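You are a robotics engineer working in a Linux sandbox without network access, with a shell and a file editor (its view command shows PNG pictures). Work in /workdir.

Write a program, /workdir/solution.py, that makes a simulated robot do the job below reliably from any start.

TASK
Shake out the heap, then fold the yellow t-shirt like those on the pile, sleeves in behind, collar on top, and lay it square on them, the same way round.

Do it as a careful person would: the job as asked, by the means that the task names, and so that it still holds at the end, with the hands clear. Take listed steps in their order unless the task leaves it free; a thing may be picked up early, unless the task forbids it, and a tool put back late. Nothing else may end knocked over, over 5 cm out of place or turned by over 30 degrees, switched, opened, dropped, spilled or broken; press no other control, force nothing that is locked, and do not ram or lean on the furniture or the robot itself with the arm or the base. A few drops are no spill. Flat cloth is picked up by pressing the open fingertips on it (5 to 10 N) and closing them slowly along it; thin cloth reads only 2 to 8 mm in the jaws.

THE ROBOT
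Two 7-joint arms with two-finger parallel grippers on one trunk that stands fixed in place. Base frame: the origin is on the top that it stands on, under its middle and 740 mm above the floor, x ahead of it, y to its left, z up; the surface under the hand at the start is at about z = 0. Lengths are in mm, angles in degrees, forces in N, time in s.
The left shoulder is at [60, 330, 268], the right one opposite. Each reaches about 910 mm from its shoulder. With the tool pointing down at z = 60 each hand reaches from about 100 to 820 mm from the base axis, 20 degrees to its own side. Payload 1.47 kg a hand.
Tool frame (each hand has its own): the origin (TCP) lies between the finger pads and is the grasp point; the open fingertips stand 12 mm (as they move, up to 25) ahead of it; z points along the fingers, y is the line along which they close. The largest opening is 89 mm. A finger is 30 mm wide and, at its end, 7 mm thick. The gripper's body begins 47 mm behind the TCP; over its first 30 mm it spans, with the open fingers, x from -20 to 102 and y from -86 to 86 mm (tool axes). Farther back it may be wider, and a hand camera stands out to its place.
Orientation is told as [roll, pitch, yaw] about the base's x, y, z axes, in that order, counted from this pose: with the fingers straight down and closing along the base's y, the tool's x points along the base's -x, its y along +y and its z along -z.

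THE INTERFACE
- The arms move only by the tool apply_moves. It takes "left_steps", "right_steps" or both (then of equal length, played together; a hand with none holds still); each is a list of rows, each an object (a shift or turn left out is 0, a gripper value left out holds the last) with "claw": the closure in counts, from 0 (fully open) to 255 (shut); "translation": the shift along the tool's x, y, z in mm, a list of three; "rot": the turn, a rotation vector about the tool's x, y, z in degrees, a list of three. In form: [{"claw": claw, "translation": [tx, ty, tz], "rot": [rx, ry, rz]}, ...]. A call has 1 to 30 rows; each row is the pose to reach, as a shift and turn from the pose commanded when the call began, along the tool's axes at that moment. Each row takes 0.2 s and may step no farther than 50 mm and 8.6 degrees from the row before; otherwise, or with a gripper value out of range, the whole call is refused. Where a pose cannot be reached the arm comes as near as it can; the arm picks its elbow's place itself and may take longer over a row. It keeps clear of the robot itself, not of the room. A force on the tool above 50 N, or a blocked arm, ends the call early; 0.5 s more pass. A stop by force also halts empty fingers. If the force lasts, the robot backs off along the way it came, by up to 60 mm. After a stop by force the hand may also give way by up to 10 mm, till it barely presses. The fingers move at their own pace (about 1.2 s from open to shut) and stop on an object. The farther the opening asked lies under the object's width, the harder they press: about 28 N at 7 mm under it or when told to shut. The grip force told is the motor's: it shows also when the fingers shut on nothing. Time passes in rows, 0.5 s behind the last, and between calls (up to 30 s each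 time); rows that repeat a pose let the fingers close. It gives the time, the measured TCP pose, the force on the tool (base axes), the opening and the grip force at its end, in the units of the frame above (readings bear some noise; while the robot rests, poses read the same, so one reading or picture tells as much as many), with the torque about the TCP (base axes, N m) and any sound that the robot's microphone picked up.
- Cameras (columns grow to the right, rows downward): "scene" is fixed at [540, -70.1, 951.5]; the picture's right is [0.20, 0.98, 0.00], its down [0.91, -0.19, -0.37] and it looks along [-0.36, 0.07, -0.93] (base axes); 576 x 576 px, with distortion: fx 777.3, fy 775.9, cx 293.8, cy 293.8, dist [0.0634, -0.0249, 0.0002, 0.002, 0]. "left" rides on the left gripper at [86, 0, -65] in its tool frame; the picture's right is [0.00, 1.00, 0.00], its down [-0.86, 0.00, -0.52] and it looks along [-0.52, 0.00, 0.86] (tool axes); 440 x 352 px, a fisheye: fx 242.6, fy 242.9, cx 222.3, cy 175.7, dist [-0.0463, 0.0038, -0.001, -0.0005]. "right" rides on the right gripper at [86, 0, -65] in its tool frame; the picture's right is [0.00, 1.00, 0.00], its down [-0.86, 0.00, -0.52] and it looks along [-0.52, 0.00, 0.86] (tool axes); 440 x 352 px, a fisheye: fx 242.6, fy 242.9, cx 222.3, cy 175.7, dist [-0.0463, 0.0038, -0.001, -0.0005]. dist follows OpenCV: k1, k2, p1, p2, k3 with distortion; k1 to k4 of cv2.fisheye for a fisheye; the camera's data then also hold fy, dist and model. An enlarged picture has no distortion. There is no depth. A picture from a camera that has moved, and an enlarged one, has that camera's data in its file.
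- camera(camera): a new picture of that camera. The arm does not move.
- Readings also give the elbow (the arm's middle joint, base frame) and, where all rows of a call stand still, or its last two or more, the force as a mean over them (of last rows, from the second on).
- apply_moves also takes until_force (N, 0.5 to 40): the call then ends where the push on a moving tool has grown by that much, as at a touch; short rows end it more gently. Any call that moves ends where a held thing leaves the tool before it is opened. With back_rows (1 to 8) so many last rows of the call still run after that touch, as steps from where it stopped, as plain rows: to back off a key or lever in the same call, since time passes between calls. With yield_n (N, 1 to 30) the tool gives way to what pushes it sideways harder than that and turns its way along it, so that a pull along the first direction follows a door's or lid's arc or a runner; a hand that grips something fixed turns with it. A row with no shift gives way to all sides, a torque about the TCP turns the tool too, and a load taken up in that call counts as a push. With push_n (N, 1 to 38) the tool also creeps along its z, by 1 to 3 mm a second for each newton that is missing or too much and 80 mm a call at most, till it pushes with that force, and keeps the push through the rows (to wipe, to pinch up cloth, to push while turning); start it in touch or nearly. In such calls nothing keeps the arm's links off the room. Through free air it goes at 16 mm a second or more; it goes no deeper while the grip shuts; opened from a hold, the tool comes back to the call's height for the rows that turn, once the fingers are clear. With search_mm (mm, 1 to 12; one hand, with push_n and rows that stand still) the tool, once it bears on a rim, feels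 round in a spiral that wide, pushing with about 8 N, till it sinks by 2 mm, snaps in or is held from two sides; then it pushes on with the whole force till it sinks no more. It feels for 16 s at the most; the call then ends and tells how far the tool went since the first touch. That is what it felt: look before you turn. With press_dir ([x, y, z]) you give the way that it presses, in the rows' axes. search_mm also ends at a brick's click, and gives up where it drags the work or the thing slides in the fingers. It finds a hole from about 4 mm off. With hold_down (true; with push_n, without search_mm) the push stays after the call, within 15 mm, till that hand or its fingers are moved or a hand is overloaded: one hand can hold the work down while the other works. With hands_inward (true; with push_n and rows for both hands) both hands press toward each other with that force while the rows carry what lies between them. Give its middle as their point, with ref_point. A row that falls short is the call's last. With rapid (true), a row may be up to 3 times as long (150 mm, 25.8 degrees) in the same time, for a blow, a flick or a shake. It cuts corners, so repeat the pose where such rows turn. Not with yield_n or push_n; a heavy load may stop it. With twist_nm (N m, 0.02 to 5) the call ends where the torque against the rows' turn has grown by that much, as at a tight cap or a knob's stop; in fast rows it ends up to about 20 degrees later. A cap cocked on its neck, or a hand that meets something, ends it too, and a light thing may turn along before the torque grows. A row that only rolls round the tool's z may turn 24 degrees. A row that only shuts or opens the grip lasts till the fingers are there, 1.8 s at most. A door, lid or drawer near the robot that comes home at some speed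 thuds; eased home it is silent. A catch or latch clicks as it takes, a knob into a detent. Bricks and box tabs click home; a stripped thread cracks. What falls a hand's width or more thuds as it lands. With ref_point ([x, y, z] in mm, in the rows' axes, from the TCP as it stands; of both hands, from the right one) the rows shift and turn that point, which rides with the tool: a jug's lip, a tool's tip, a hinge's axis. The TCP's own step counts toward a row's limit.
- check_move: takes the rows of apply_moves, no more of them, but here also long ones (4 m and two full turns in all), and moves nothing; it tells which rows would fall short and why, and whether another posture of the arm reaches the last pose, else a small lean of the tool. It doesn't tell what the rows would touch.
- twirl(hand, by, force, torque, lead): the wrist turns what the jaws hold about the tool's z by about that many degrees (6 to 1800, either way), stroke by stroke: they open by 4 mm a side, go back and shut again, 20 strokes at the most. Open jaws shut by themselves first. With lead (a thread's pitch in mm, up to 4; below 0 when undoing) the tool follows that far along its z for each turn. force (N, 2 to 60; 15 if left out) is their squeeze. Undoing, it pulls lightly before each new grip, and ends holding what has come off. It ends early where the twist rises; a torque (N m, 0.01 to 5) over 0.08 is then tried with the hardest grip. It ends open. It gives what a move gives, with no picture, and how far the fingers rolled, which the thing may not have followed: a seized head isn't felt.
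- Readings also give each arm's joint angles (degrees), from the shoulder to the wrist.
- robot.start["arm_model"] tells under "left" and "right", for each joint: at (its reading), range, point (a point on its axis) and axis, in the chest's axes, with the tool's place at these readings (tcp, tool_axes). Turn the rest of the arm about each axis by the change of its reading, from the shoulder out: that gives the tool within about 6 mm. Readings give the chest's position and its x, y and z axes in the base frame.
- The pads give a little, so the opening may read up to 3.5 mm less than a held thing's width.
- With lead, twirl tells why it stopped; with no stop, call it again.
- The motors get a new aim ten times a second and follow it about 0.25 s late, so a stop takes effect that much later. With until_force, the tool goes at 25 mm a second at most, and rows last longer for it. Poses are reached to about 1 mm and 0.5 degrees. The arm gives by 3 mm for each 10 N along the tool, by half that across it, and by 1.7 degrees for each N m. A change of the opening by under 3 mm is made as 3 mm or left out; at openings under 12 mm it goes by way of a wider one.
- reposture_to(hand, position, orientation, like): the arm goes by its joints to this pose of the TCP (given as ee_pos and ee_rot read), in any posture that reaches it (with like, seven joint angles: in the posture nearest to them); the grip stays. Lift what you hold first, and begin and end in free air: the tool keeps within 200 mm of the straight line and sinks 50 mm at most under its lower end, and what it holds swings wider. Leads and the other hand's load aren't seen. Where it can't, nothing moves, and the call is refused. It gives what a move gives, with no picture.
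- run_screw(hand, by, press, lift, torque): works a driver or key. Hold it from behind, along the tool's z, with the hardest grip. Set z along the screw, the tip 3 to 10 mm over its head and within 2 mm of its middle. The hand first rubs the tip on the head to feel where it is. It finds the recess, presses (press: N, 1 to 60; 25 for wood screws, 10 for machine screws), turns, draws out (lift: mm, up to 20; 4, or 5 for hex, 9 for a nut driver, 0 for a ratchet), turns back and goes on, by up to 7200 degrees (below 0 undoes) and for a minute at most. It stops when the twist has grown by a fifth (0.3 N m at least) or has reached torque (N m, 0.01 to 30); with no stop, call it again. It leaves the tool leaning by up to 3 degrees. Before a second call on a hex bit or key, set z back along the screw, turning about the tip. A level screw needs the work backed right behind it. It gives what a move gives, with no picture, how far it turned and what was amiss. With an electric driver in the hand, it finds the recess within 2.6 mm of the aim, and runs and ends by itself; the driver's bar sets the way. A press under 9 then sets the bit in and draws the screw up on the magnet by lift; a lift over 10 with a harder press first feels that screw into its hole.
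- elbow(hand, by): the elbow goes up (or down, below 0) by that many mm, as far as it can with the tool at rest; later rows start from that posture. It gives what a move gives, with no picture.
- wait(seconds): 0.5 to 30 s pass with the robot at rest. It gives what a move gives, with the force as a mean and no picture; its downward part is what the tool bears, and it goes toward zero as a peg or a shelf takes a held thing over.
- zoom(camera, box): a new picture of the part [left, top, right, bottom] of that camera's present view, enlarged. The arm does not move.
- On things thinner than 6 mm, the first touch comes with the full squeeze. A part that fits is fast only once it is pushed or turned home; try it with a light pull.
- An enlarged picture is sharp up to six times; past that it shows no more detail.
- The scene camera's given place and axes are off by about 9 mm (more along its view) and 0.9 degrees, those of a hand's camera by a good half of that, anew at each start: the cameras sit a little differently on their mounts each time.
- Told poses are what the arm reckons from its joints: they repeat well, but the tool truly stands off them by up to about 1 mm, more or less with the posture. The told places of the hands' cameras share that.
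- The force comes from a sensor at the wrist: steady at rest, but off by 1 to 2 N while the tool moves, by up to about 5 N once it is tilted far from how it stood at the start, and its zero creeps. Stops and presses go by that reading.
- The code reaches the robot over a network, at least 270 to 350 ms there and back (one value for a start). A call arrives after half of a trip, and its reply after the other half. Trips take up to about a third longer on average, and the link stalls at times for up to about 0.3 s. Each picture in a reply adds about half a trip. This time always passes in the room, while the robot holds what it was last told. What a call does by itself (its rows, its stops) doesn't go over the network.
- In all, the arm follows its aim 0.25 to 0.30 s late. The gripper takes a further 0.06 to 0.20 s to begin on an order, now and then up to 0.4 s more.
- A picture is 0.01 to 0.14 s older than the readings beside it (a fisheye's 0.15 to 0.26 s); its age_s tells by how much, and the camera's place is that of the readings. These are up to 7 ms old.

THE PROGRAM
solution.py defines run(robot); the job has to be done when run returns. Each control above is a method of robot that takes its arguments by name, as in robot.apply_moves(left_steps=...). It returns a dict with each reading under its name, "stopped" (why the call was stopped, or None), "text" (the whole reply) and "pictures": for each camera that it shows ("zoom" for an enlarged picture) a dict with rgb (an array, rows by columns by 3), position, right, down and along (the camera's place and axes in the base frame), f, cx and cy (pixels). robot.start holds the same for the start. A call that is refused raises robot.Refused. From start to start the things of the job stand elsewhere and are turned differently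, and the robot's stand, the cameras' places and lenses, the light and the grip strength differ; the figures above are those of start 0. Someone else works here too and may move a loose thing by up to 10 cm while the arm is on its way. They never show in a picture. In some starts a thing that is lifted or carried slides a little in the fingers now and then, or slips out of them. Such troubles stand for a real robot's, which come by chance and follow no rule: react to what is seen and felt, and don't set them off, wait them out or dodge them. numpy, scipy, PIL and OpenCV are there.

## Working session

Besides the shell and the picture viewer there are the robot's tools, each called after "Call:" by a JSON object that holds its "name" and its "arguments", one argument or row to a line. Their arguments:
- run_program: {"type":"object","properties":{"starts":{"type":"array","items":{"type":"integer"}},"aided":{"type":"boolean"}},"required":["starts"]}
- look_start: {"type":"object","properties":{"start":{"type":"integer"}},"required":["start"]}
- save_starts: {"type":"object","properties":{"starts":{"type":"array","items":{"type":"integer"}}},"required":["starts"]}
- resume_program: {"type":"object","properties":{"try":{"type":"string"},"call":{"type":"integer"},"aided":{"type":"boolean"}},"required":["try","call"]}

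Start 0 reads:
time_s: 0.0
left_ee_pos: [421.1, 190.4, 304.6]
left_ee_rot: [0.0, 0.0, 0.0]
left_contact_force: [0.0, 0.0, 0.0]
left_moment: [0.0, 0.0, 0.0]
left_opening: 88.9
left_grip_force: 0.1
left_joint angles: [72.2, -25.4, -42.1, 121.8, -17.1, 78.1, -143.3]
left_elbow: [66.0, 427.1, 548.9]
right_ee_pos: [562.5, -257.5, 356.9]
right_ee_rot: [0.0, -0.1, 0.0]
right_contact_force: [0.0, 0.0, 0.0]
right_moment: [0.0, 0.0, 0.0]
right_opening: 88.9
right_grip_force: 0.0
right_joint angles: [-57.8, 24.2, 83.8, 87.2, -24.1, 89.9, -154.6]
right_elbow: [171.0, -409.0, 532.9]
chest position: [-0.4, -0.4, 268.1]
chest axes: [[1.0, -0.0002, 0.0], [0.0002, 1.0, 0.0], [0.0, 0.0, 1.0]]
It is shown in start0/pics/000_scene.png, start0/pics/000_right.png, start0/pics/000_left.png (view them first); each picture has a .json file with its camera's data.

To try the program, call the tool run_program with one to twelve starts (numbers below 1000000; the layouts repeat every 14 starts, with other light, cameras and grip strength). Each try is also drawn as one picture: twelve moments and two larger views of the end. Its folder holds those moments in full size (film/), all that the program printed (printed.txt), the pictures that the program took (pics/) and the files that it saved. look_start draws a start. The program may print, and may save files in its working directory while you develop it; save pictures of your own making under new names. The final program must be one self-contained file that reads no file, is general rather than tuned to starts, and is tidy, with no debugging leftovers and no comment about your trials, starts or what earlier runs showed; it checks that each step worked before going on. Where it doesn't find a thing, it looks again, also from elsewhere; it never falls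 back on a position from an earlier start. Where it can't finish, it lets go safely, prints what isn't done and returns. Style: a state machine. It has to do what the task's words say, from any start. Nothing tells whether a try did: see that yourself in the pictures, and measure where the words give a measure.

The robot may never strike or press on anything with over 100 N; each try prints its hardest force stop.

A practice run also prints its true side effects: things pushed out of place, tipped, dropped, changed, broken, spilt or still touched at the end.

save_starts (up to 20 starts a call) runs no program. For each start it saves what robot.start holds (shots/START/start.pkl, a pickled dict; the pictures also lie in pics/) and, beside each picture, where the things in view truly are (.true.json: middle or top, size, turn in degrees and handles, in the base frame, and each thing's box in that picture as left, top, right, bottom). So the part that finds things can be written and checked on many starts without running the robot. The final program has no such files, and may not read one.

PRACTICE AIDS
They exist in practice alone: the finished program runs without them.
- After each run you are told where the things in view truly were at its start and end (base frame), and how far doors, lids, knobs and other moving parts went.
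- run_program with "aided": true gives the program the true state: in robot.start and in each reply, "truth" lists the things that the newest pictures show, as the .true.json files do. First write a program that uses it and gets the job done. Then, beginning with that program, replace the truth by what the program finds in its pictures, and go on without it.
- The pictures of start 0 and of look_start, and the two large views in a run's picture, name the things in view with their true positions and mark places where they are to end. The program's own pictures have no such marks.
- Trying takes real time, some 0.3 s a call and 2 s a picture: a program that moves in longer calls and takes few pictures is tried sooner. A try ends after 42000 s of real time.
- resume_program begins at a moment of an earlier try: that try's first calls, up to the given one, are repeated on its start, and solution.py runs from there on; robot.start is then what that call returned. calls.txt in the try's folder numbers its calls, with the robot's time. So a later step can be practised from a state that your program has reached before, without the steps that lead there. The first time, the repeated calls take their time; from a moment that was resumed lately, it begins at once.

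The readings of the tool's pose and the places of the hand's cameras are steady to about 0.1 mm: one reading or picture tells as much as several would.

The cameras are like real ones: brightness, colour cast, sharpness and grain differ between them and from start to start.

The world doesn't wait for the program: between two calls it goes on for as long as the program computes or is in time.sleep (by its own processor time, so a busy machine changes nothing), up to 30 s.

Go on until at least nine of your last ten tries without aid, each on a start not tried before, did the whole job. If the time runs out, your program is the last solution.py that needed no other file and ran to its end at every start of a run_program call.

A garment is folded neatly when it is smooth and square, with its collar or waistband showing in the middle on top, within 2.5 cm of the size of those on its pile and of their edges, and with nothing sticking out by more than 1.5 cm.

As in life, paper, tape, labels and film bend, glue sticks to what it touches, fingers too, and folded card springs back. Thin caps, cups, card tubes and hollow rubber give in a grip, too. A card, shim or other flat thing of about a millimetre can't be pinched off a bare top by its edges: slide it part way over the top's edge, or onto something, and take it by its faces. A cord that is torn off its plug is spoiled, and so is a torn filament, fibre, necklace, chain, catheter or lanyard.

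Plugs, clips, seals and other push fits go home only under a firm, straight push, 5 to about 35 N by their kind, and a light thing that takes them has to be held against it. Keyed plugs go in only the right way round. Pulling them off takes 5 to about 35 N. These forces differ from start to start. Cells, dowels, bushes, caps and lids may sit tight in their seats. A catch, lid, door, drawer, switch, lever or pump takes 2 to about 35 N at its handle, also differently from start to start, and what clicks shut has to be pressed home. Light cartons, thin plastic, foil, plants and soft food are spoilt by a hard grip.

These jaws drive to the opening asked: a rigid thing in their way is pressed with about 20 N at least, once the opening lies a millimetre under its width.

```bash
cd /workdir; ls -laR . | head -50; cat start0/pics/*.json; nproc; free -g; python3 -V; pip list 2>/dev/null
```

```text
.:
total 16
drwxr-xr-x  4 agent agent 4096 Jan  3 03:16 .
drwxr-xr-x 22 root  root  4096 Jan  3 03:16 ..
drwxr-xr-x  2 agent agent 4096 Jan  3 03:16 pics
drwxr-xr-x  3 agent agent 4096 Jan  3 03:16 start0

./pics:
total 8
drwxr-xr-x 2 agent agent 4096 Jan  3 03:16 .
drwxr-xr-x 4 agent agent 4096 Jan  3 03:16 ..

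./start0:
total 12
drwxr-xr-x 3 agent agent 4096 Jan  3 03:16 .
drwxr-xr-x 4 agent agent 4096 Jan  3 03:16 ..
drwxr-xr-x 2 agent agent 4096 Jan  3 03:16 pics

./start0/pics:
total 876
drwxr-xr-x 2 agent agent   4096 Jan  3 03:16 .
drwxr-xr-x 3 agent agent   4096 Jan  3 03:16 ..
-rw-r--r-- 1 agent agent    271 Jan  1  1970 000_left.json
-rw-r--r-- 1 agent agent 222545 Jan  1  1970 000_left.png
-rw-r--r-- 1 agent agent    262 Jan  1  1970 000_right.json
-rw-r--r-- 1 agent agent 258525 Jan  1  1970 000_right.png
-rw-r--r-- 1 agent agent    271 Jan  1  1970 000_scene.json
-rw-r--r-- 1 agent agent 385306 Jan  1  1970 000_scene.png
{"position": [334.3, 190.5, 369.5], "right": [0.0004, 1.0, -0.0005], "down": [0.8563, -0.0001, 0.5165], "along": [0.5165, -0.0006, -0.8563], "f": 242.6, "cx": 222.3, "cy": 175.7, "fy": 242.9, "dist": [-0.0463, 0.0038, -0.001, -0.0005], "model": "fisheye", "age_s": 0.175}{"position": [476.7, -257.7, 421.6], "right": [-0.0, 1.0, 0.0001], "down": [0.855, 0.0, 0.5186], "along": [0.5186, 0.0002, -0.855], "f": 242.6, "cx": 222.3, "cy": 175.7, "fy": 242.9, "dist": [-0.0463, 0.0038, -0.001, -0.0005], "model": "fisheye", "age_s": 0.225}{"position": [540.0, -70.1, 951.5], "right": [0.2001, 0.9798, 0.0], "down": [0.9118, -0.1862, -0.3661], "along": [-0.3587, 0.0733, -0.9306], "f": 777.3, "cx": 293.8, "cy": 293.8, "fy": 775.9, "dist": [0.0634, -0.0249, 0.0002, 0.002, 0], "model": "radial", "age_s": 0.048}2
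               total        used        free      shared  buff/cache   available
Mem:               3           0           3           0           0           3
Swap:              0           0           0
Python 3.13.15
```

View /workdir/start0/pics/000_scene.png

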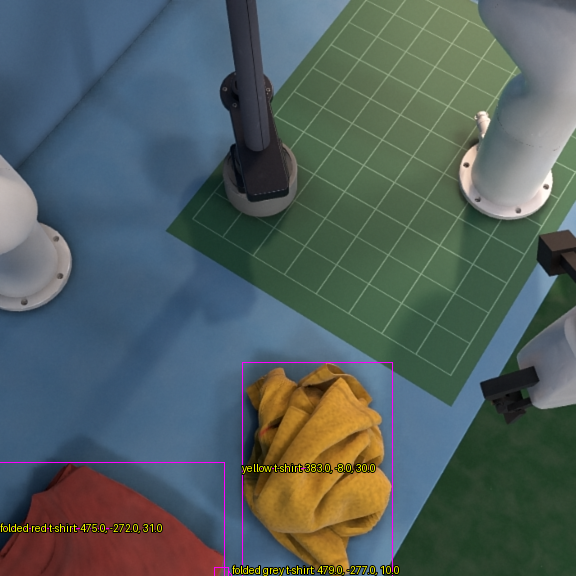

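View /workdir/start0/pics/000_left.png

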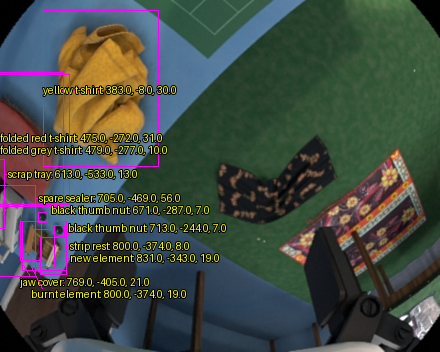

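View /workdir/start0/pics/000_right.png

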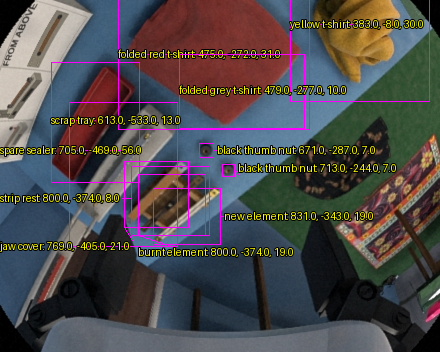

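Call:
{"name": "save_starts", "arguments": {
  "starts": [0,1,2,3,4,5,6,7,8,9,10,11,12,13]
}}

```text
shots/0: start.pkl, pics/000_scene.true.json, pics/000_right.true.json, pics/000_left.true.json
shots/1: start.pkl, pics/000_scene.true.json, pics/000_right.true.json, pics/000_left.true.json
shots/2: start.pkl, pics/000_scene.true.json, pics/000_right.true.json, pics/000_left.true.json
shots/3: start.pkl, pics/000_scene.true.json, pics/000_right.true.json, pics/000_left.true.json
shots/4: start.pkl, pics/000_scene.true.json, pics/000_right.true.json, pics/000_left.true.json
shots/5: start.pkl, pics/000_scene.true.json, pics/000_right.true.json, pics/000_left.true.json
shots/6: start.pkl, pics/000_scene.true.json, pics/000_right.true.json, pics/000_left.true.json
shots/7: start.pkl, pics/000_scene.true.json, pics/000_right.true.json, pics/000_left.true.json
shots/8: start.pkl, pics/000_scene.true.json, pics/000_right.true.json, pics/000_left.true.json
shots/9: start.pkl, pics/000_scene.true.json, pics/000_right.true.json, pics/000_left.true.json
shots/10: start.pkl, pics/000_scene.true.json, pics/000_right.true.json, pics/000_left.true.json
shots/11: start.pkl, pics/000_scene.true.json, pics/000_right.true.json, pics/000_left.true.json
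shots/12: start.pkl, pics/000_scene.true.json, pics/000_right.true.json, pics/000_left.true.json
shots/13: start.pkl, pics/000_scene.true.json, pics/000_right.true.json, pics/000_left.true.json
```

Call:
{"name": "look_start", "arguments": {
  "start": 1
}}

```text
time_s: 0.0
left_ee_pos: [390.4, -31.4, 300.5]
left_ee_rot: [0.0, -0.1, 0.0]
left_contact_force: [0.0, 0.0, 0.0]
left_moment: [0.0, 0.0, 0.0]
left_opening: 88.8
left_grip_force: 0.2
left_joint angles: [35.9, 2.0, 11.9, 102.7, -0.5, 75.2, -132.1]
left_elbow: [102.9, 285.1, 559.1]
right_ee_pos: [402.3, -499.2, 316.7]
right_ee_rot: [0.0, -0.1, -0.2]
right_contact_force: [0.0, 0.0, 0.0]
right_moment: [0.0, 0.0, 0.0]
right_opening: 88.8
right_grip_force: 0.0
right_joint angles: [-68.5, -23.9, 34.5, 121.2, 13.6, 79.1, 141.2]
right_elbow: [58.9, -246.2, 553.1]
chest position: [-0.0, 0.1, 267.8]
chest axes: [[1.0, 0.0, 0.0], [0.0, 1.0, 0.0], [0.0, 0.0, 1.0]]
pictures: runs/002_start1/pics/000_scene.png, runs/002_start1/pics/000_right.png, runs/002_start1/pics/000_left.png
```

```bash
cd /workdir; ls shots/0 shots/0/pics; cat shots/0/pics/000_scene.true.json; echo; python3 -c "
import pickle
d=pickle.load(open('shots/0/start.pkl','rb'))
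for k,v in d.items():
    if k=='pictures':
        for c,p in v.items(): print(c,{a:(b if a!='rgb' else b.shape) for a,b in p.items()})
    else: print(k,v)
"
python3 -c "
import numpy,scipy,cv2,PIL; print(numpy.__version__,scipy.__version__,cv2.__version__,PIL.__version__)
from PIL import Image
for g in range(2):
  im=Image.new('RGB',(4*480,2*480))
  for i in range(7):
    s=g*7+i
    im.paste(Image.open(f'shots/{s}/pics/000_scene.png').resize((480,480)),((i%4)*480,(i//4)*480))
  im.save(f'/tmp/m{g}.png')
"; which gcc g++ cc; python3 -c "import matplotlib" ; python3 -c "import mujoco"; python3 -c "import numba"
```

```text
shots/0:
pics
start.pkl

shots/0/pics:
000_left.json
000_left.png
000_left.true.json
000_right.json
000_right.png
000_right.true.json
000_scene.json
000_scene.png
000_scene.true.json
{"time_s": 0.0, "things": [{"name": "yellow t-shirt", "centre": [383.0, -8.0, 30.0], "corners": [[308.0, 67.0, 13.0], [283.0, -73.0, 6.0], [461.0, -72.0, 9.0], [516.0, 3.0, 15.0]], "top_z": 88.0, "own_corners": [[449.0, 39.0, 2.0], [368.0, 19.0, 4.0], [325.0, 56.0, 1.0], [487.0, -22.0, 1.0]], "lies_open": 0.18, "neck": [301.0, -69.0, 9.0], "box": [242, 362, 392, 577]}, {"name": "folded red t-shirt", "centre": [475.0, -272.0, 31.0], "size": [215.0, 244.0, 21.0], "yaw": 140.0, "tilt": 0, "foot_top_z": [21.0, 41.0], "box": [-4, 462, 224, 592]}, {"name": "folded grey t-shirt", "centre": [479.0, -277.0, 10.0], "size": [215.0, 244.0, 21.0], "yaw": 138.0, "tilt": 0, "foot_top_z": [-2.0, 22.0], "box": [214, 567, 228, 590]}, {"name": "black thumb nut", "centre": [671.0, -287.0, 7.0], "size": [25.0, 24.0, 14.0], "yaw": 45.0, "tilt": 0, "foot_top_z": [0.0, 14.0]}, {"name": "black thumb nut", "centre": [713.0, -244.0, 7.0], "size": [25.0, 24.0, 14.0], "yaw": 45.0, "tilt": 0, "foot_top_z":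 [0.0, 14.0]}, {"name": "spare sealer", "centre": [705.0, -469.0, 56.0], "size": [300.0, 72.0, 112.0], "yaw": 135.0, "tilt": 0, "foot_top_z": [0.0, 112.0]}, {"name": "jaw cover", "centre": [769.0, -405.0, 21.0], "size": [218.0, 20.0, 9.0], "yaw": 135.0, "tilt": 0, "foot_top_z": [16.0, 25.0]}, {"name": "burnt element", "centre": [800.0, -374.0, 19.0], "size": [218.0, 14.0, 5.0], "yaw": 135.0, "tilt": 0, "foot_top_z": [16.0, 21.0]}, {"name": "new element", "centre": [831.0, -343.0, 19.0], "size": [218.0, 14.0, 5.0], "yaw": 135.0, "tilt": 0, "foot_top_z": [16.0, 21.0]}, {"name": "strip rest", "centre": [800.0, -374.0, 8.0], "size": [140.0, 120.0, 16.0], "yaw": 135.0, "tilt": 0, "foot_top_z": [0.0, 16.0]}, {"name": "scrap tray", "centre": [613.0, -533.0, 13.0], "size": [270.0, 75.0, 26.0], "yaw": 135.0, "tilt": 0, "foot_top_z": [0.0, 26.0]}]}
stopped None
text time_s: 0.0
left_ee_pos: [421.1, 190.4, 304.6]
left_ee_rot: [0.0, 0.0, 0.0]
left_contact_force: [0.0, 0.0, 0.0]
left_moment: [0.0, 0.0, 0.0]
left_opening: 88.9
left_grip_force: 0.1
left_joint angles: [72.2, -25.4, -42.1, 121.8, -17.1, 78.1, -143.3]
left_elbow: [66.0, 427.1, 548.9]
right_ee_pos: [562.5, -257.5, 356.9]
right_ee_rot: [0.0, -0.1, 0.0]
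right_contact_force: [0.0, 0.0, 0.0]
right_moment: [0.0, 0.0, 0.0]
right_opening: 88.9
right_grip_force: 0.0
right_joint angles: [-57.8, 24.2, 83.8, 87.2, -24.1, 89.9, -154.6]
right_elbow: [171.0, -409.0, 532.9]
chest position: [-0.4, -0.4, 268.1]
chest axes: [[1.0, -0.0002, 0.0], [0.0002, 1.0, 0.0], [0.0, 0.0, 1.0]]
time_s 0.0
left_ee_pos [421.1, 190.4, 304.6]
left_ee_rot [0.0, 0.0, 0.0]
left_contact_force [0.0, 0.0, 0.0]
left_moment [0.0, 0.0, 0.0]
left_opening 88.9
left_grip_force 0.1
left_joint angles [72.2, -25.4, -42.1, 121.8, -17.1, 78.1, -143.3]
left_elbow [66.0, 427.1, 548.9]
right_ee_pos [562.5, -257.5, 356.9]
right_ee_rot [0.0, -0.1, 0.0]
right_contact_force [0.0, 0.0, 0.0]
right_moment [0.0, 0.0, 0.0]
right_opening 88.9
right_grip_force 0.0
right_joint angles [-57.8, 24.2, 83.8, 87.2, -24.1, 89.9, -154.6]
right_elbow [171.0, -409.0, 532.9]
chest position [-0.4, -0.4, 268.1]
chest axes [[1.0, -0.0002, 0.0], [0.0002, 1.0, 0.0], [0.0, 0.0, 1.0]]
scene {'position': array([540. , -70.1, 951.5]), 'right': array([0.2001, 0.9798, 0.    ]), 'down': array([ 0.9118, -0.1862, -0.3661]), 'along': array([-0.3587,  0.0733, -0.9306]), 'f': 777.3, 'cx': 293.8, 'cy': 293.8, 'fy': 775.9, 'dist': array([ 0.0634, -0.0249,  0.0002,  0.002 ,  0.    ]), 'model': 'radial', 'age_s': 0.048, 'rgb': (576, 576, 3)}
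right {'position': array([ 476.7, -257.7,  421.6]), 'right': array([-0.e+00,  1.e+00,  1.e-04]), 'down': array([0.855 , 0.    , 0.5186]), 'along': array([ 5.186e-01,  2.000e-04, -8.550e-01]), 'f': 242.6, 'cx': 222.3, 'cy': 175.7, 'fy': 242.9, 'dist': array([-0.0463,  0.0038, -0.001 , -0.0005]), 'model': 'fisheye', 'age_s': 0.225, 'rgb': (352, 440, 3)}
left {'position': array([334.3, 190.5, 369.5]), 'right': array([ 4.e-04,  1.e+00, -5.e-04]), 'down': array([ 8.563e-01, -1.000e-04,  5.165e-01]), 'along': array([ 5.165e-01, -6.000e-04, -8.563e-01]), 'f': 242.6, 'cx': 222.3, 'cy': 175.7, 'fy': 242.9, 'dist': array([-0.0463,  0.0038, -0.001 , -0.0005]), 'model': 'fisheye', 'age_s': 0.175, 'rgb': (352, 440, 3)}
arm_model {'left': {'at': [72.19, -25.42, -42.05, 121.83, -17.08, 78.15, -143.34], 'range': [[-175.0, 175.0], [-116.0, 118.0], [-175.0, 175.0], [-3.0, 181.0], [-175.0, 175.0], [-95.0, 178.0], [-175.0, 175.0]], 'point': [[60.0, 330.0, 0.0], [60.0, 330.0, 0.0], [21.5, 449.7, 264.7], [65.8, 427.0, 281.4], [360.6, 236.1, 283.5], [360.6, 236.1, 283.5], [421.5, 190.8, 186.5]], 'axis': [[0.0, 0.0, -1.0], [0.9521, 0.3058, 0.0], [0.1312, -0.4087, -0.9032], [0.5219, 0.8031, -0.2875], [-0.7853, 0.584, 0.2055], [0.5967, 0.8024, 0.0], [0.0001, -0.0001, 1.0]], 'slides': [False, False, False, False, False, False, False], 'tcp': [421.5, 190.8, 36.7], 'tool_axes': [[-1.0, -0.0004, 0.0001], [-0.0004, 1.0, 0.0001], [-0.0001, 0.0001, -1.0]]}, 'right': {'at': [-57.81, 24.23, 83.84, 87.24, -24.1, 89.9, -154.62], 'range': [[-175.0, 175.0], [-116.0, 118.0], [-175.0, 175.0], [-3.0, 181.0], [-175.0, 175.0], [-95.0, 178.0], [-175.0, 175.0]], 'point': [[60.0, -330.0, 0.0], [60.0, -330.0, 0.0], [124.0, -431.8, 267.2], [171.0, -408.3, 264.9], [493.8, -289.7, 335.6], [493.8, -289.7, 335.6], [562.6,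 -257.0, 238.8]], 'axis': [[0.0, 0.0, 1.0], [0.8463, 0.5327, 0.0], [0.2186, -0.3473, 0.9119], [-0.3921, 0.8245, 0.408], [0.903, 0.4296, -0.0001], [-0.4296, 0.903, -0.0005], [0.0017, 0.0003, -1.0]], 'slides': [False, False, False, False, False, False, False], 'tcp': [562.9, -257.0, 89.0], 'tool_axes': [[-1.0, -0.0011, -0.0017], [-0.0011, 1.0, 0.0003], [0.0017, 0.0003, -1.0]]}}
2.3.5 1.16.1 4.12.0 12.3.0which: no gcc in (/usr/local/sbin:/usr/local/bin:/usr/sbin:/usr/bin:/sbin:/bin)
which: no g++ in (/usr/local/sbin:/usr/local/bin:/usr/sbin:/usr/bin:/sbin:/bin)
which: no cc in (/usr/local/sbin:/usr/local/bin:/usr/sbin:/usr/bin:/sbin:/bin)
Traceback (most recent call last):
  File "<string>", line 1, in <module>
    import matplotlib
ModuleNotFoundError: No module named 'matplotlib'
Traceback (most recent call last):
  File "<string>", line 1, in <module>
    import numba
ModuleNotFoundError: No module named 'numba'
```

View /tmp/m0.png

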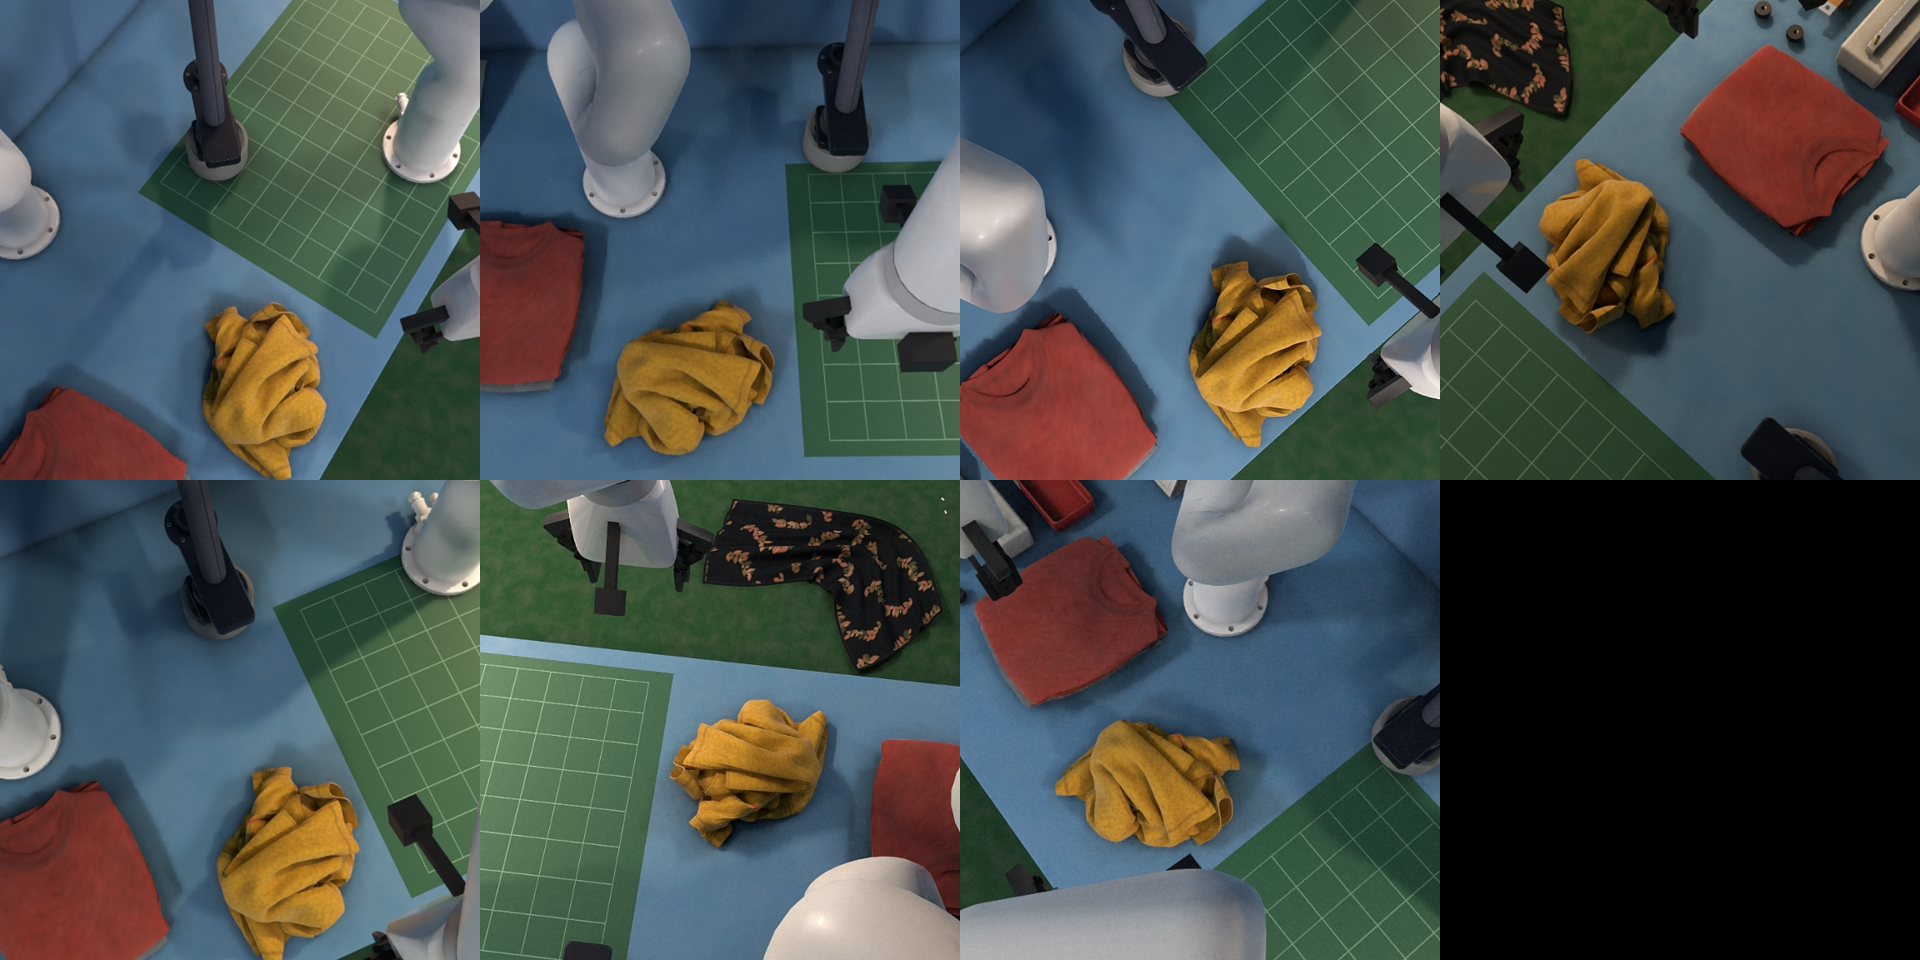

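View /tmp/m1.png

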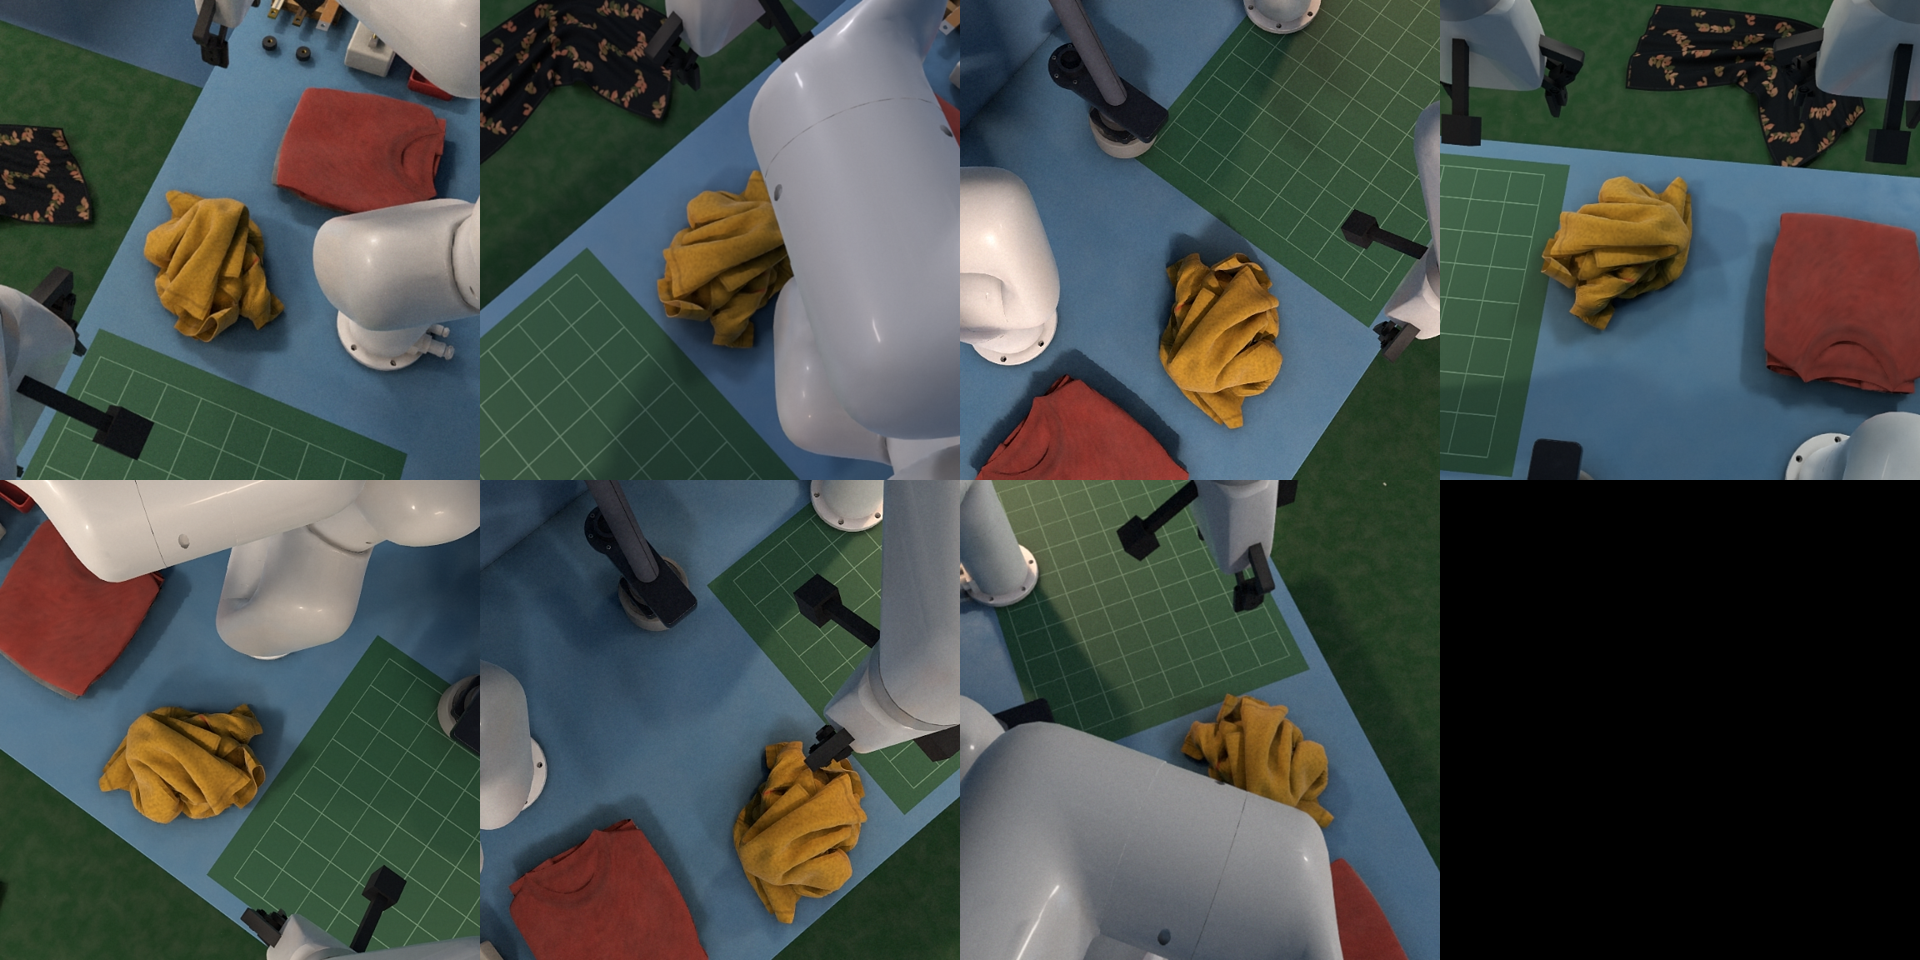

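```bash
cd /workdir; cat > /tmp/t.py <<'E'
import json,pickle,numpy as np
for s in range(14):
    d=pickle.load(open(f'shots/{s}/start.pkl','rb'))
    T={}
    for c in('scene','left','right'):
        for t in json.load(open(f'shots/{s}/pics/000_{c}.true.json'))['things']: T[t['name']]=t
    p=d['pictures']['scene']
    print(s,'L',d['left_ee_pos'],d['left_ee_rot'],'R',d['right_ee_pos'],d['right_ee_rot'],'cam',p['position'],p['along'],p['f'],p['rgb'].shape, d['chest position'])
    y=T['yellow t-shirt']; print('   ',{k:v for k,v in y.items() if k not in('name','box')})
    for n in('folded red t-shirt','folded grey t-shirt'):
        if n in T: print('   ',n,T[n]['centre'],T[n]['yaw'],T[n]['size'],T[n]['foot_top_z'])
    print('   ',[(n,t['centre'],t.get('yaw')) for n,t in T.items() if 'shirt' not in n])
E
python3 /tmp/t.py
```

```text
0 L [421.1, 190.4, 304.6] [0.0, 0.0, 0.0] R [562.5, -257.5, 356.9] [0.0, -0.1, 0.0] cam [540.  -70.1 951.5] [-0.3587  0.0733 -0.9306] 777.3 (576, 576, 3) [-0.4, -0.4, 268.1]
    {'centre': [383.0, -8.0, 30.0], 'corners': [[308.0, 67.0, 13.0], [283.0, -73.0, 6.0], [461.0, -72.0, 9.0], [516.0, 3.0, 15.0]], 'top_z': 88.0, 'own_corners': [[449.0, 39.0, 2.0], [368.0, 19.0, 4.0], [325.0, 56.0, 1.0], [487.0, -22.0, 1.0]], 'lies_open': 0.18, 'neck': [301.0, -69.0, 9.0]}
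    folded red t-shirt [475.0, -272.0, 31.0] 140.0 [215.0, 244.0, 21.0] [21.0, 41.0]
    folded grey t-shirt [479.0, -277.0, 10.0] 138.0 [215.0, 244.0, 21.0] [-2.0, 22.0]
    [('black thumb nut', [713.0, -244.0, 7.0], 45.0), ('spare sealer', [705.0, -469.0, 56.0], 135.0), ('jaw cover', [769.0, -405.0, 21.0], 135.0), ('burnt element', [800.0, -374.0, 19.0], 135.0), ('new element', [831.0, -343.0, 19.0], 135.0), ('strip rest', [800.0, -374.0, 8.0], 135.0), ('scrap tray', [613.0, -533.0, 13.0], 135.0)]
1 L [390.4, -31.4, 300.5] [0.0, -0.1, 0.0] R [402.3, -499.2, 316.7] [0.0, -0.1, -0.2] cam [ 542.9 -187.3  875.2] [-0.402   0.0077 -0.9156] 777.3 (576, 576, 3) [-0.0, 0.1, 267.8]
    {'centre': [369.0, -226.0, 30.0], 'corners': [[385.0, -121.0, 13.0], [258.0, -183.0, 6.0], [362.0, -326.0, 9.0], [456.0, -327.0, 15.0]], 'top_z': 88.0, 'own_corners': [[445.0, -251.0, 2.0], [382.0, -198.0, 4.0], [386.0, -141.0, 1.0], [418.0, -319.0, 1.0]], 'lies_open': 0.18, 'neck': [271.0, -195.0, 9.0]}
    folded red t-shirt [256.0, -484.0, 31.0] 87.0 [215.0, 244.0, 21.0] [21.0, 41.0]
    folded grey t-shirt [259.0, -485.0, 10.0] 84.0 [215.0, 244.0, 21.0] [-2.0, 22.0]
    [('black thumb nut', [372.0, -627.0, 7.0], 0.0), ('jaw cover', [358.0, -780.0, 21.0], 90.0), ('burnt element', [402.0, -780.0, 19.0], 90.0), ('new element', [446.0, -780.0, 19.0], 90.0), ('strip rest', [402.0, -780.0, 8.0], 90.0), ('spare sealer', [267.0, -780.0, 56.0], 90.0)]
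2 L [461.7, -33.5, 240.9] [0.0, 0.0, 0.0] R [410.1, -481.8, 277.8] [-0.1, 0.0, -0.1] cam [ 285.5 -160.2  915.4] [-0.0487  0.0424 -0.9979] 777.3 (576, 576, 3) [0.1, -0.0, 267.9]
    {'centre': [387.0, -166.0, 30.0], 'corners': [[385.0, -60.0, 13.0], [270.0, -143.0, 6.0], [398.0, -266.0, 9.0], [490.0, -250.0, 15.0]], 'top_z': 88.0, 'own_corners': [[466.0, -177.0, 2.0], [395.0, -136.0, 4.0], [389.0, -79.0, 1.0], [452.0, -248.0, 1.0]], 'lies_open': 0.18, 'neck': [285.0, -152.0, 9.0]}
    folded red t-shirt [281.0, -434.0, 31.0] 89.0 [215.0, 244.0, 21.0] [21.0, 41.0]
    folded grey t-shirt [284.0, -436.0, 10.0] 86.0 [215.0, 244.0, 21.0] [-2.0, 22.0]
    [('black thumb nut', [372.0, -577.0, 7.0], 0.0), ('burnt element', [402.0, -730.0, 19.0], 90.0), ('jaw cover', [358.0, -730.0, 21.0], 90.0), ('new element', [446.0, -730.0, 19.0], 90.0), ('strip rest', [402.0, -730.0, 8.0], 90.0), ('spare sealer', [267.0, -730.0, 56.0], 90.0), ('scrap tray', [157.0, -710.0, 13.0], 90.0)]
3 L [390.7, 27.0, 334.0] [-0.1, -0.1, 0.0] R [371.1, -277.1, 340.5] [0.0, 0.0, 0.0] cam [154.4  27.5 860.4] [ 0.1568 -0.1776 -0.9715] 777.3 (576, 576, 3) [0.0, -0.0, 267.9]
    {'centre': [359.0, -59.0, 30.0], 'corners': [[337.0, 45.0, 13.0], [240.0, -58.0, 6.0], [390.0, -154.0, 9.0], [477.0, -121.0, 15.0]], 'top_z': 88.0, 'own_corners': [[440.0, -55.0, 2.0], [361.0, -28.0, 4.0], [345.0, 27.0, 1.0], [439.0, -127.0, 1.0]], 'lies_open': 0.18, 'neck': [257.0, -65.0, 9.0]}
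    folded red t-shirt [281.0, -333.0, 31.0] 89.0 [215.0, 244.0, 21.0] [21.0, 41.0]
    folded grey t-shirt [284.0, -336.0, 10.0] 87.0 [215.0, 244.0, 21.0] [-2.0, 22.0]
    [('black thumb nut', [432.0, -477.0, 7.0], 0.0)]
4 L [462.5, 21.1, 293.2] [0.0, 0.0, 0.0] R [392.1, -323.8, 295.8] [0.0, 0.0, 0.0] cam [ 361.4 -104.6  897.4] [-0.1956  0.0807 -0.9774] 777.3 (576, 576, 3) [-0.1, -0.1, 267.9]
    {'centre': [360.0, -55.0, 30.0], 'corners': [[340.0, 50.0, 13.0], [241.0, -52.0, 6.0], [389.0, -151.0, 9.0], [477.0, -120.0, 15.0]], 'top_z': 88.0, 'own_corners': [[441.0, -52.0, 2.0], [363.0, -24.0, 4.0], [348.0, 31.0, 1.0], [439.0, -125.0, 1.0]], 'lies_open': 0.18, 'neck': [258.0, -59.0, 9.0]}
    folded red t-shirt [285.0, -330.0, 31.0] 96.0 [215.0, 244.0, 21.0] [21.0, 41.0]
    folded grey t-shirt [284.0, -338.0, 10.0] 94.0 [215.0, 244.0, 21.0] [-2.0, 22.0]
    [('black thumb nut', [432.0, -477.0, 7.0], 0.0), ('jaw cover', [358.0, -630.0, 21.0], 90.0), ('burnt element', [402.0, -630.0, 19.0], 90.0), ('new element', [446.0, -630.0, 19.0], 90.0), ('strip rest', [402.0, -630.0, 8.0], 90.0), ('spare sealer', [267.0, -630.0, 56.0], 90.0)]
5 L [462.0, -11.0, 277.6] [0.1, 0.1, -0.2] R [404.7, -497.0, 329.9] [0.1, 0.0, 0.0] cam [  52.5 -148.7  893.8] [ 0.3604  0.0389 -0.932 ] 777.3 (576, 576, 3) [-0.2, 0.2, 267.9]
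    {'centre': [332.0, -160.0, 30.0], 'corners': [[337.0, -54.0, 13.0], [217.0, -129.0, 6.0], [336.0, -261.0, 9.0], [429.0, -251.0, 15.0]], 'top_z': 88.0, 'own_corners': [[410.0, -177.0, 2.0], [342.0, -131.0, 4.0], [340.0, -74.0, 1.0], [391.0, -247.0, 1.0]], 'lies_open': 0.18, 'neck': [231.0, -140.0, 9.0]}
    folded red t-shirt [279.0, -434.0, 31.0] 91.0 [215.0, 244.0, 21.0] [21.0, 41.0]
    folded grey t-shirt [282.0, -438.0, 10.0] 89.0 [215.0, 244.0, 21.0] [-2.0, 22.0]
    [('black thumb nut', [372.0, -577.0, 7.0], 0.0), ('jaw cover', [358.0, -730.0, 21.0], 90.0), ('burnt element', [402.0, -730.0, 19.0], 90.0), ('new element', [446.0, -730.0, 19.0], 90.0), ('strip rest', [402.0, -730.0, 8.0], 90.0), ('spare sealer', [267.0, -730.0, 56.0], 90.0)]
6 L [462.7, -13.0, 320.1] [0.0, 0.0, 0.0] R [337.4, -362.7, 368.7] [0.1, 0.1, -0.1] cam [379.   18.9 871.3] [-0.1864 -0.233  -0.9544] 777.3 (576, 576, 3) [-0.0, -0.0, 268.0]
    {'centre': [313.0, -166.0, 30.0], 'corners': [[297.0, -61.0, 13.0], [195.0, -158.0, 6.0], [338.0, -263.0, 9.0], [427.0, -236.0, 15.0]], 'top_z': 88.0, 'own_corners': [[394.0, -167.0, 2.0], [317.0, -135.0, 4.0], [304.0, -80.0, 1.0], [389.0, -239.0, 1.0]], 'lies_open': 0.18, 'neck': [211.0, -166.0, 9.0]}
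    folded red t-shirt [264.0, -434.0, 31.0] 86.0 [215.0, 244.0, 21.0] [21.0, 41.0]
    folded grey t-shirt [266.0, -433.0, 10.0] 83.0 [215.0, 244.0, 21.0] [-2.0, 22.0]
    [('black thumb nut', [432.0, -577.0, 7.0], 0.0)]
7 L [317.9, -41.6, 370.0] [0.0, 0.0, 0.0] R [353.8, -511.8, 279.0] [0.1, 0.1, 0.5] cam [125.3 -19.4 881.2] [ 0.1583 -0.3809 -0.911 ] 777.3 (576, 576, 3) [-0.0, 0.0, 268.1]
    {'centre': [311.0, -318.0, 30.0], 'corners': [[304.0, -212.0, 13.0], [194.0, -302.0, 6.0], [328.0, -418.0, 9.0], [419.0, -397.0, 15.0]], 'top_z': 88.0, 'own_corners': [[392.0, -326.0, 2.0], [318.0, -288.0, 4.0], [309.0, -232.0, 1.0], [381.0, -397.0, 1.0]], 'lies_open': 0.18, 'neck': [210.0, -311.0, 9.0]}
    folded red t-shirt [172.0, -569.0, 31.0] 98.0 [215.0, 244.0, 21.0] [21.0, 41.0]
    folded grey t-shirt [172.0, -578.0, 10.0] 95.0 [215.0, 244.0, 21.0] [-2.0, 22.0]
    [('black thumb nut', [322.0, -727.0, 7.0], 0.0)]
8 L [390.4, -29.9, 289.3] [0.0, 0.0, 0.0] R [370.6, -397.0, 318.6] [0.0, 0.0, 0.0] cam [ 109.  -141.2  859.5] [ 0.2138 -0.1995 -0.9563] 777.3 (576, 576, 3) [-0.1, 0.0, 268.0]
    {'centre': [269.0, -308.0, 30.0], 'corners': [[300.0, -206.0, 13.0], [165.0, -249.0, 6.0], [248.0, -406.0, 9.0], [340.0, -420.0, 15.0]], 'top_z': 88.0, 'own_corners': [[341.0, -344.0, 2.0], [286.0, -282.0, 4.0], [298.0, -227.0, 1.0], [305.0, -407.0, 1.0]], 'lies_open': 0.18, 'neck': [177.0, -263.0, 9.0]}
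    folded red t-shirt [198.0, -584.0, 31.0] 89.0 [215.0, 244.0, 21.0] [21.0, 41.0]
    folded grey t-shirt [201.0, -586.0, 10.0] 86.0 [215.0, 244.0, 21.0] [-2.0, 22.0]
    []
9 L [461.2, -35.9, 240.2] [0.0, 0.0, 0.0] R [357.5, -546.6, 370.2] [0.0, 0.0, 0.1] cam [ 355.3 -267.9  949.9] [-0.1479  0.1948 -0.9696] 777.3 (576, 576, 3) [0.1, 0.0, 268.0]
    {'centre': [305.0, -163.0, 30.0], 'corners': [[304.0, -57.0, 13.0], [188.0, -138.0, 6.0], [315.0, -263.0, 9.0], [407.0, -249.0, 15.0]], 'top_z': 88.0, 'own_corners': [[384.0, -176.0, 2.0], [313.0, -133.0, 4.0], [308.0, -76.0, 1.0], [369.0, -246.0, 1.0]], 'lies_open': 0.18, 'neck': [204.0, -148.0, 9.0]}
    folded red t-shirt [279.0, -434.0, 31.0] 91.0 [215.0, 244.0, 21.0] [21.0, 41.0]
    folded grey t-shirt [282.0, -438.0, 10.0] 89.0 [215.0, 244.0, 21.0] [-2.0, 22.0]
    [('black thumb nut', [432.0, -577.0, 7.0], 0.0), ('jaw cover', [358.0, -730.0, 21.0], 90.0), ('spare sealer', [267.0, -730.0, 56.0], 90.0), ('burnt element', [402.0, -730.0, 19.0], 90.0), ('new element', [446.0, -730.0, 19.0], 90.0), ('strip rest', [402.0, -730.0, 8.0], 90.0), ('spare sealer arm', [267.0, -931.0, 245.0], None), ('scrap tray', [157.0, -710.0, 13.0], 90.0)]
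10 L [385.7, 67.2, 308.6] [0.0, 0.0, 0.0] R [375.8, -270.3, 357.5] [0.0, 0.0, 0.0] cam [  27.3 -146.5  864.3] [ 0.374   0.0325 -0.9269] 777.3 (576, 576, 3) [0.0, -0.0, 267.9]
    {'centre': [344.0, -24.0, 30.0], 'corners': [[328.0, 81.0, 13.0], [226.0, -17.0, 6.0], [369.0, -121.0, 9.0], [458.0, -93.0, 15.0]], 'top_z': 88.0, 'own_corners': [[425.0, -24.0, 2.0], [348.0, 7.0, 4.0], [335.0, 62.0, 1.0], [420.0, -97.0, 1.0]], 'lies_open': 0.18, 'neck': [242.0, -25.0, 9.0]}
    folded red t-shirt [296.0, -334.0, 31.0] 89.0 [215.0, 244.0, 21.0] [21.0, 41.0]
    folded grey t-shirt [298.0, -336.0, 10.0] 86.0 [215.0, 244.0, 21.0] [-2.0, 22.0]
    [('black thumb nut', [432.0, -477.0, 7.0], 0.0)]
11 L [388.3, -51.7, 290.2] [0.0, 0.0, 0.0] R [401.0, -491.2, 368.1] [0.0, 0.0, 0.0] cam [ 311.2 -196.2  937.8] [-0.1074 -0.0763 -0.9913] 777.3 (576, 576, 3) [-0.1, -0.1, 268.1]
    {'centre': [303.0, -295.0, 30.0], 'corners': [[295.0, -189.0, 13.0], [186.0, -280.0, 6.0], [321.0, -394.0, 9.0], [412.0, -373.0, 15.0]], 'top_z': 88.0, 'own_corners': [[384.0, -302.0, 2.0], [310.0, -265.0, 4.0], [300.0, -209.0, 1.0], [374.0, -373.0, 1.0]], 'lies_open': 0.18, 'neck': [202.0, -289.0, 9.0]}
    folded red t-shirt [216.0, -575.0, 31.0] 94.0 [215.0, 244.0, 21.0] [21.0, 41.0]
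    folded grey t-shirt [216.0, -581.0, 10.0] 92.0 [215.0, 244.0, 21.0] [-2.0, 22.0]
    [('black thumb nut', [322.0, -727.0, 7.0], 0.0)]
12 L [318.5, 34.9, 370.3] [0.0, 0.0, 0.0] R [409.8, -383.7, 282.4] [0.0, 0.0, 0.0] cam [ 305.1 -111.4  908.1] [-0.1013  0.0844 -0.9913] 777.3 (576, 576, 3) [0.1, -0.0, 268.2]
    {'centre': [386.0, -54.0, 30.0], 'corners': [[395.0, 52.0, 13.0], [272.0, -18.0, 6.0], [386.0, -154.0, 9.0], [479.0, -149.0, 15.0]], 'top_z': 88.0, 'own_corners': [[464.0, -74.0, 2.0], [397.0, -25.0, 4.0], [397.0, 32.0, 1.0], [441.0, -142.0, 1.0]], 'lies_open': 0.18, 'neck': [286.0, -29.0, 9.0]}
    folded red t-shirt [320.0, -339.0, 31.0] 82.0 [215.0, 244.0, 21.0] [21.0, 41.0]
    folded grey t-shirt [323.0, -335.0, 10.0] 80.0 [215.0, 244.0, 21.0] [-2.0, 22.0]
    [('black thumb nut', [372.0, -477.0, 7.0], 0.0), ('burnt element', [402.0, -630.0, 19.0], 90.0), ('jaw cover', [358.0, -630.0, 21.0], 90.0), ('new element', [446.0, -630.0, 19.0], 90.0), ('strip rest', [402.0, -630.0, 8.0], 90.0), ('spare sealer', [267.0, -630.0, 56.0], 90.0), ('scrap tray', [157.0, -610.0, 13.0], 90.0)]
13 L [318.1, -41.0, 370.4] [-0.1, 0.0, 0.0] R [354.4, -533.7, 357.2] [0.0, 0.0, 0.0] cam [ 142.  -415.8  932.7] [ 0.1437  0.3623 -0.9209] 777.3 (576, 576, 3) [0.0, 0.0, 268.0]
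    {'centre': [329.0, -149.0, 30.0], 'corners': [[367.0, -50.0, 13.0], [230.0, -85.0, 6.0], [303.0, -246.0, 9.0], [395.0, -266.0, 15.0]], 'top_z': 88.0, 'own_corners': [[399.0, -189.0, 2.0], [348.0, -125.0, 4.0], [363.0, -70.0, 1.0], [360.0, -250.0, 1.0]], 'lies_open': 0.18, 'neck': [240.0, -100.0, 9.0]}
    folded red t-shirt [278.0, -428.0, 31.0] 97.0 [215.0, 244.0, 21.0] [21.0, 41.0]
    folded grey t-shirt [278.0, -436.0, 10.0] 95.0 [215.0, 244.0, 21.0] [-2.0, 22.0]
    [('black thumb nut', [432.0, -577.0, 7.0], 0.0), ('jaw cover', [358.0, -730.0, 21.0], 90.0), ('spare sealer', [267.0, -730.0, 56.0], 90.0), ('burnt element', [402.0, -730.0, 19.0], 90.0), ('new element', [446.0, -730.0, 19.0], 90.0), ('strip rest', [402.0, -730.0, 8.0], 90.0), ('spare sealer arm', [267.0, -931.0, 245.0], None), ('scrap tray', [157.0, -710.0, 13.0], 90.0)]
```

```bash
cd /workdir; mkdir -p dev; cat > dev/geo.py <<'E'
import numpy as np, cv2
def project(p, P):
    P=np.asarray(P,float); d=P-np.asarray(p['position'])
    x=d@np.asarray(p['right']); y=d@np.asarray(p['down']); z=d@np.asarray(p['along'])
    fy=p.get('fy',p['f']); k=p.get('dist')
    if p.get('model')=='fisheye':
        r=np.hypot(x,y)+1e-9; th=np.arctan2(r,z)
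        t2=th*th
        td=th*(1+k[0]*t2+k[1]*t2**2+k[2]*t2**3+k[3]*t2**4)
        u=x/r*td; v=y/r*td; ok=th<1.25
    else:
        ok=z>1; z=np.where(ok,z,1); u=x/z; v=y/z
        if k is not None:
            r2=u*u+v*v; ok&=r2<1; g=1+k[0]*r2+k[1]*r2*r2+k[4]*r2**3
            u,v=u*g+2*k[2]*u*v+k[3]*(r2+2*u*u), v*g+k[2]*(r2+2*v*v)+2*k[3]*u*v
    return np.stack([p['f']*u+p['cx'],fy*v+p['cy']],-1),ok
def ortho(p,z=0,x0=-300,x1=900,y0=-900,y1=800,res=2):
    xs=np.arange(x1,x0,-res); ys=np.arange(y1,y0,-res)
    X,Y=np.meshgrid(xs,ys,indexing='ij')
    uv,ok=project(p,np.stack([X,Y,np.full_like(X,z)],-1))
    uv=uv.astype(np.float32); uv[~ok]=-10
    return cv2.remap(np.ascontiguousarray(p['rgb']),uv[...,0],uv[...,1],cv2.INTER_LINEAR)
def grid(im,x0=-300,x1=900,y0=-900,y1=800,res=2,step=100):
    im=im.copy()
    for x in range(int(np.ceil(x0/step))*step,x1,step):
        for y in range(int(np.ceil(y0/step))*step,y1,step):
            c=(int((y1-y)/res),int((x1-x)/res))
            cv2.drawMarker(im,c,(255,255,255) if (x or y) else (255,0,0),cv2.MARKER_CROSS,5 if (x or y) else 15,1)
    return im
E
cat > /tmp/t.py <<'E'
import sys; sys.path.insert(0,'/workdir/dev')
from geo import *
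import pickle
from PIL import Image
for g,S in enumerate([(0,1,3,7)]):
    rows=[]
    for s in S:
        d=pickle.load(open(f'shots/{s}/start.pkl','rb'))
        rows.append(np.hstack([grid(ortho(d['pictures'][c],res=3),res=3) for c in('scene','left','right')]))
    Image.fromarray(np.vstack(rows)).save(f'/tmp/m{g}.png')
E
python3 /tmp/t.py
```

```text
(no output)
```

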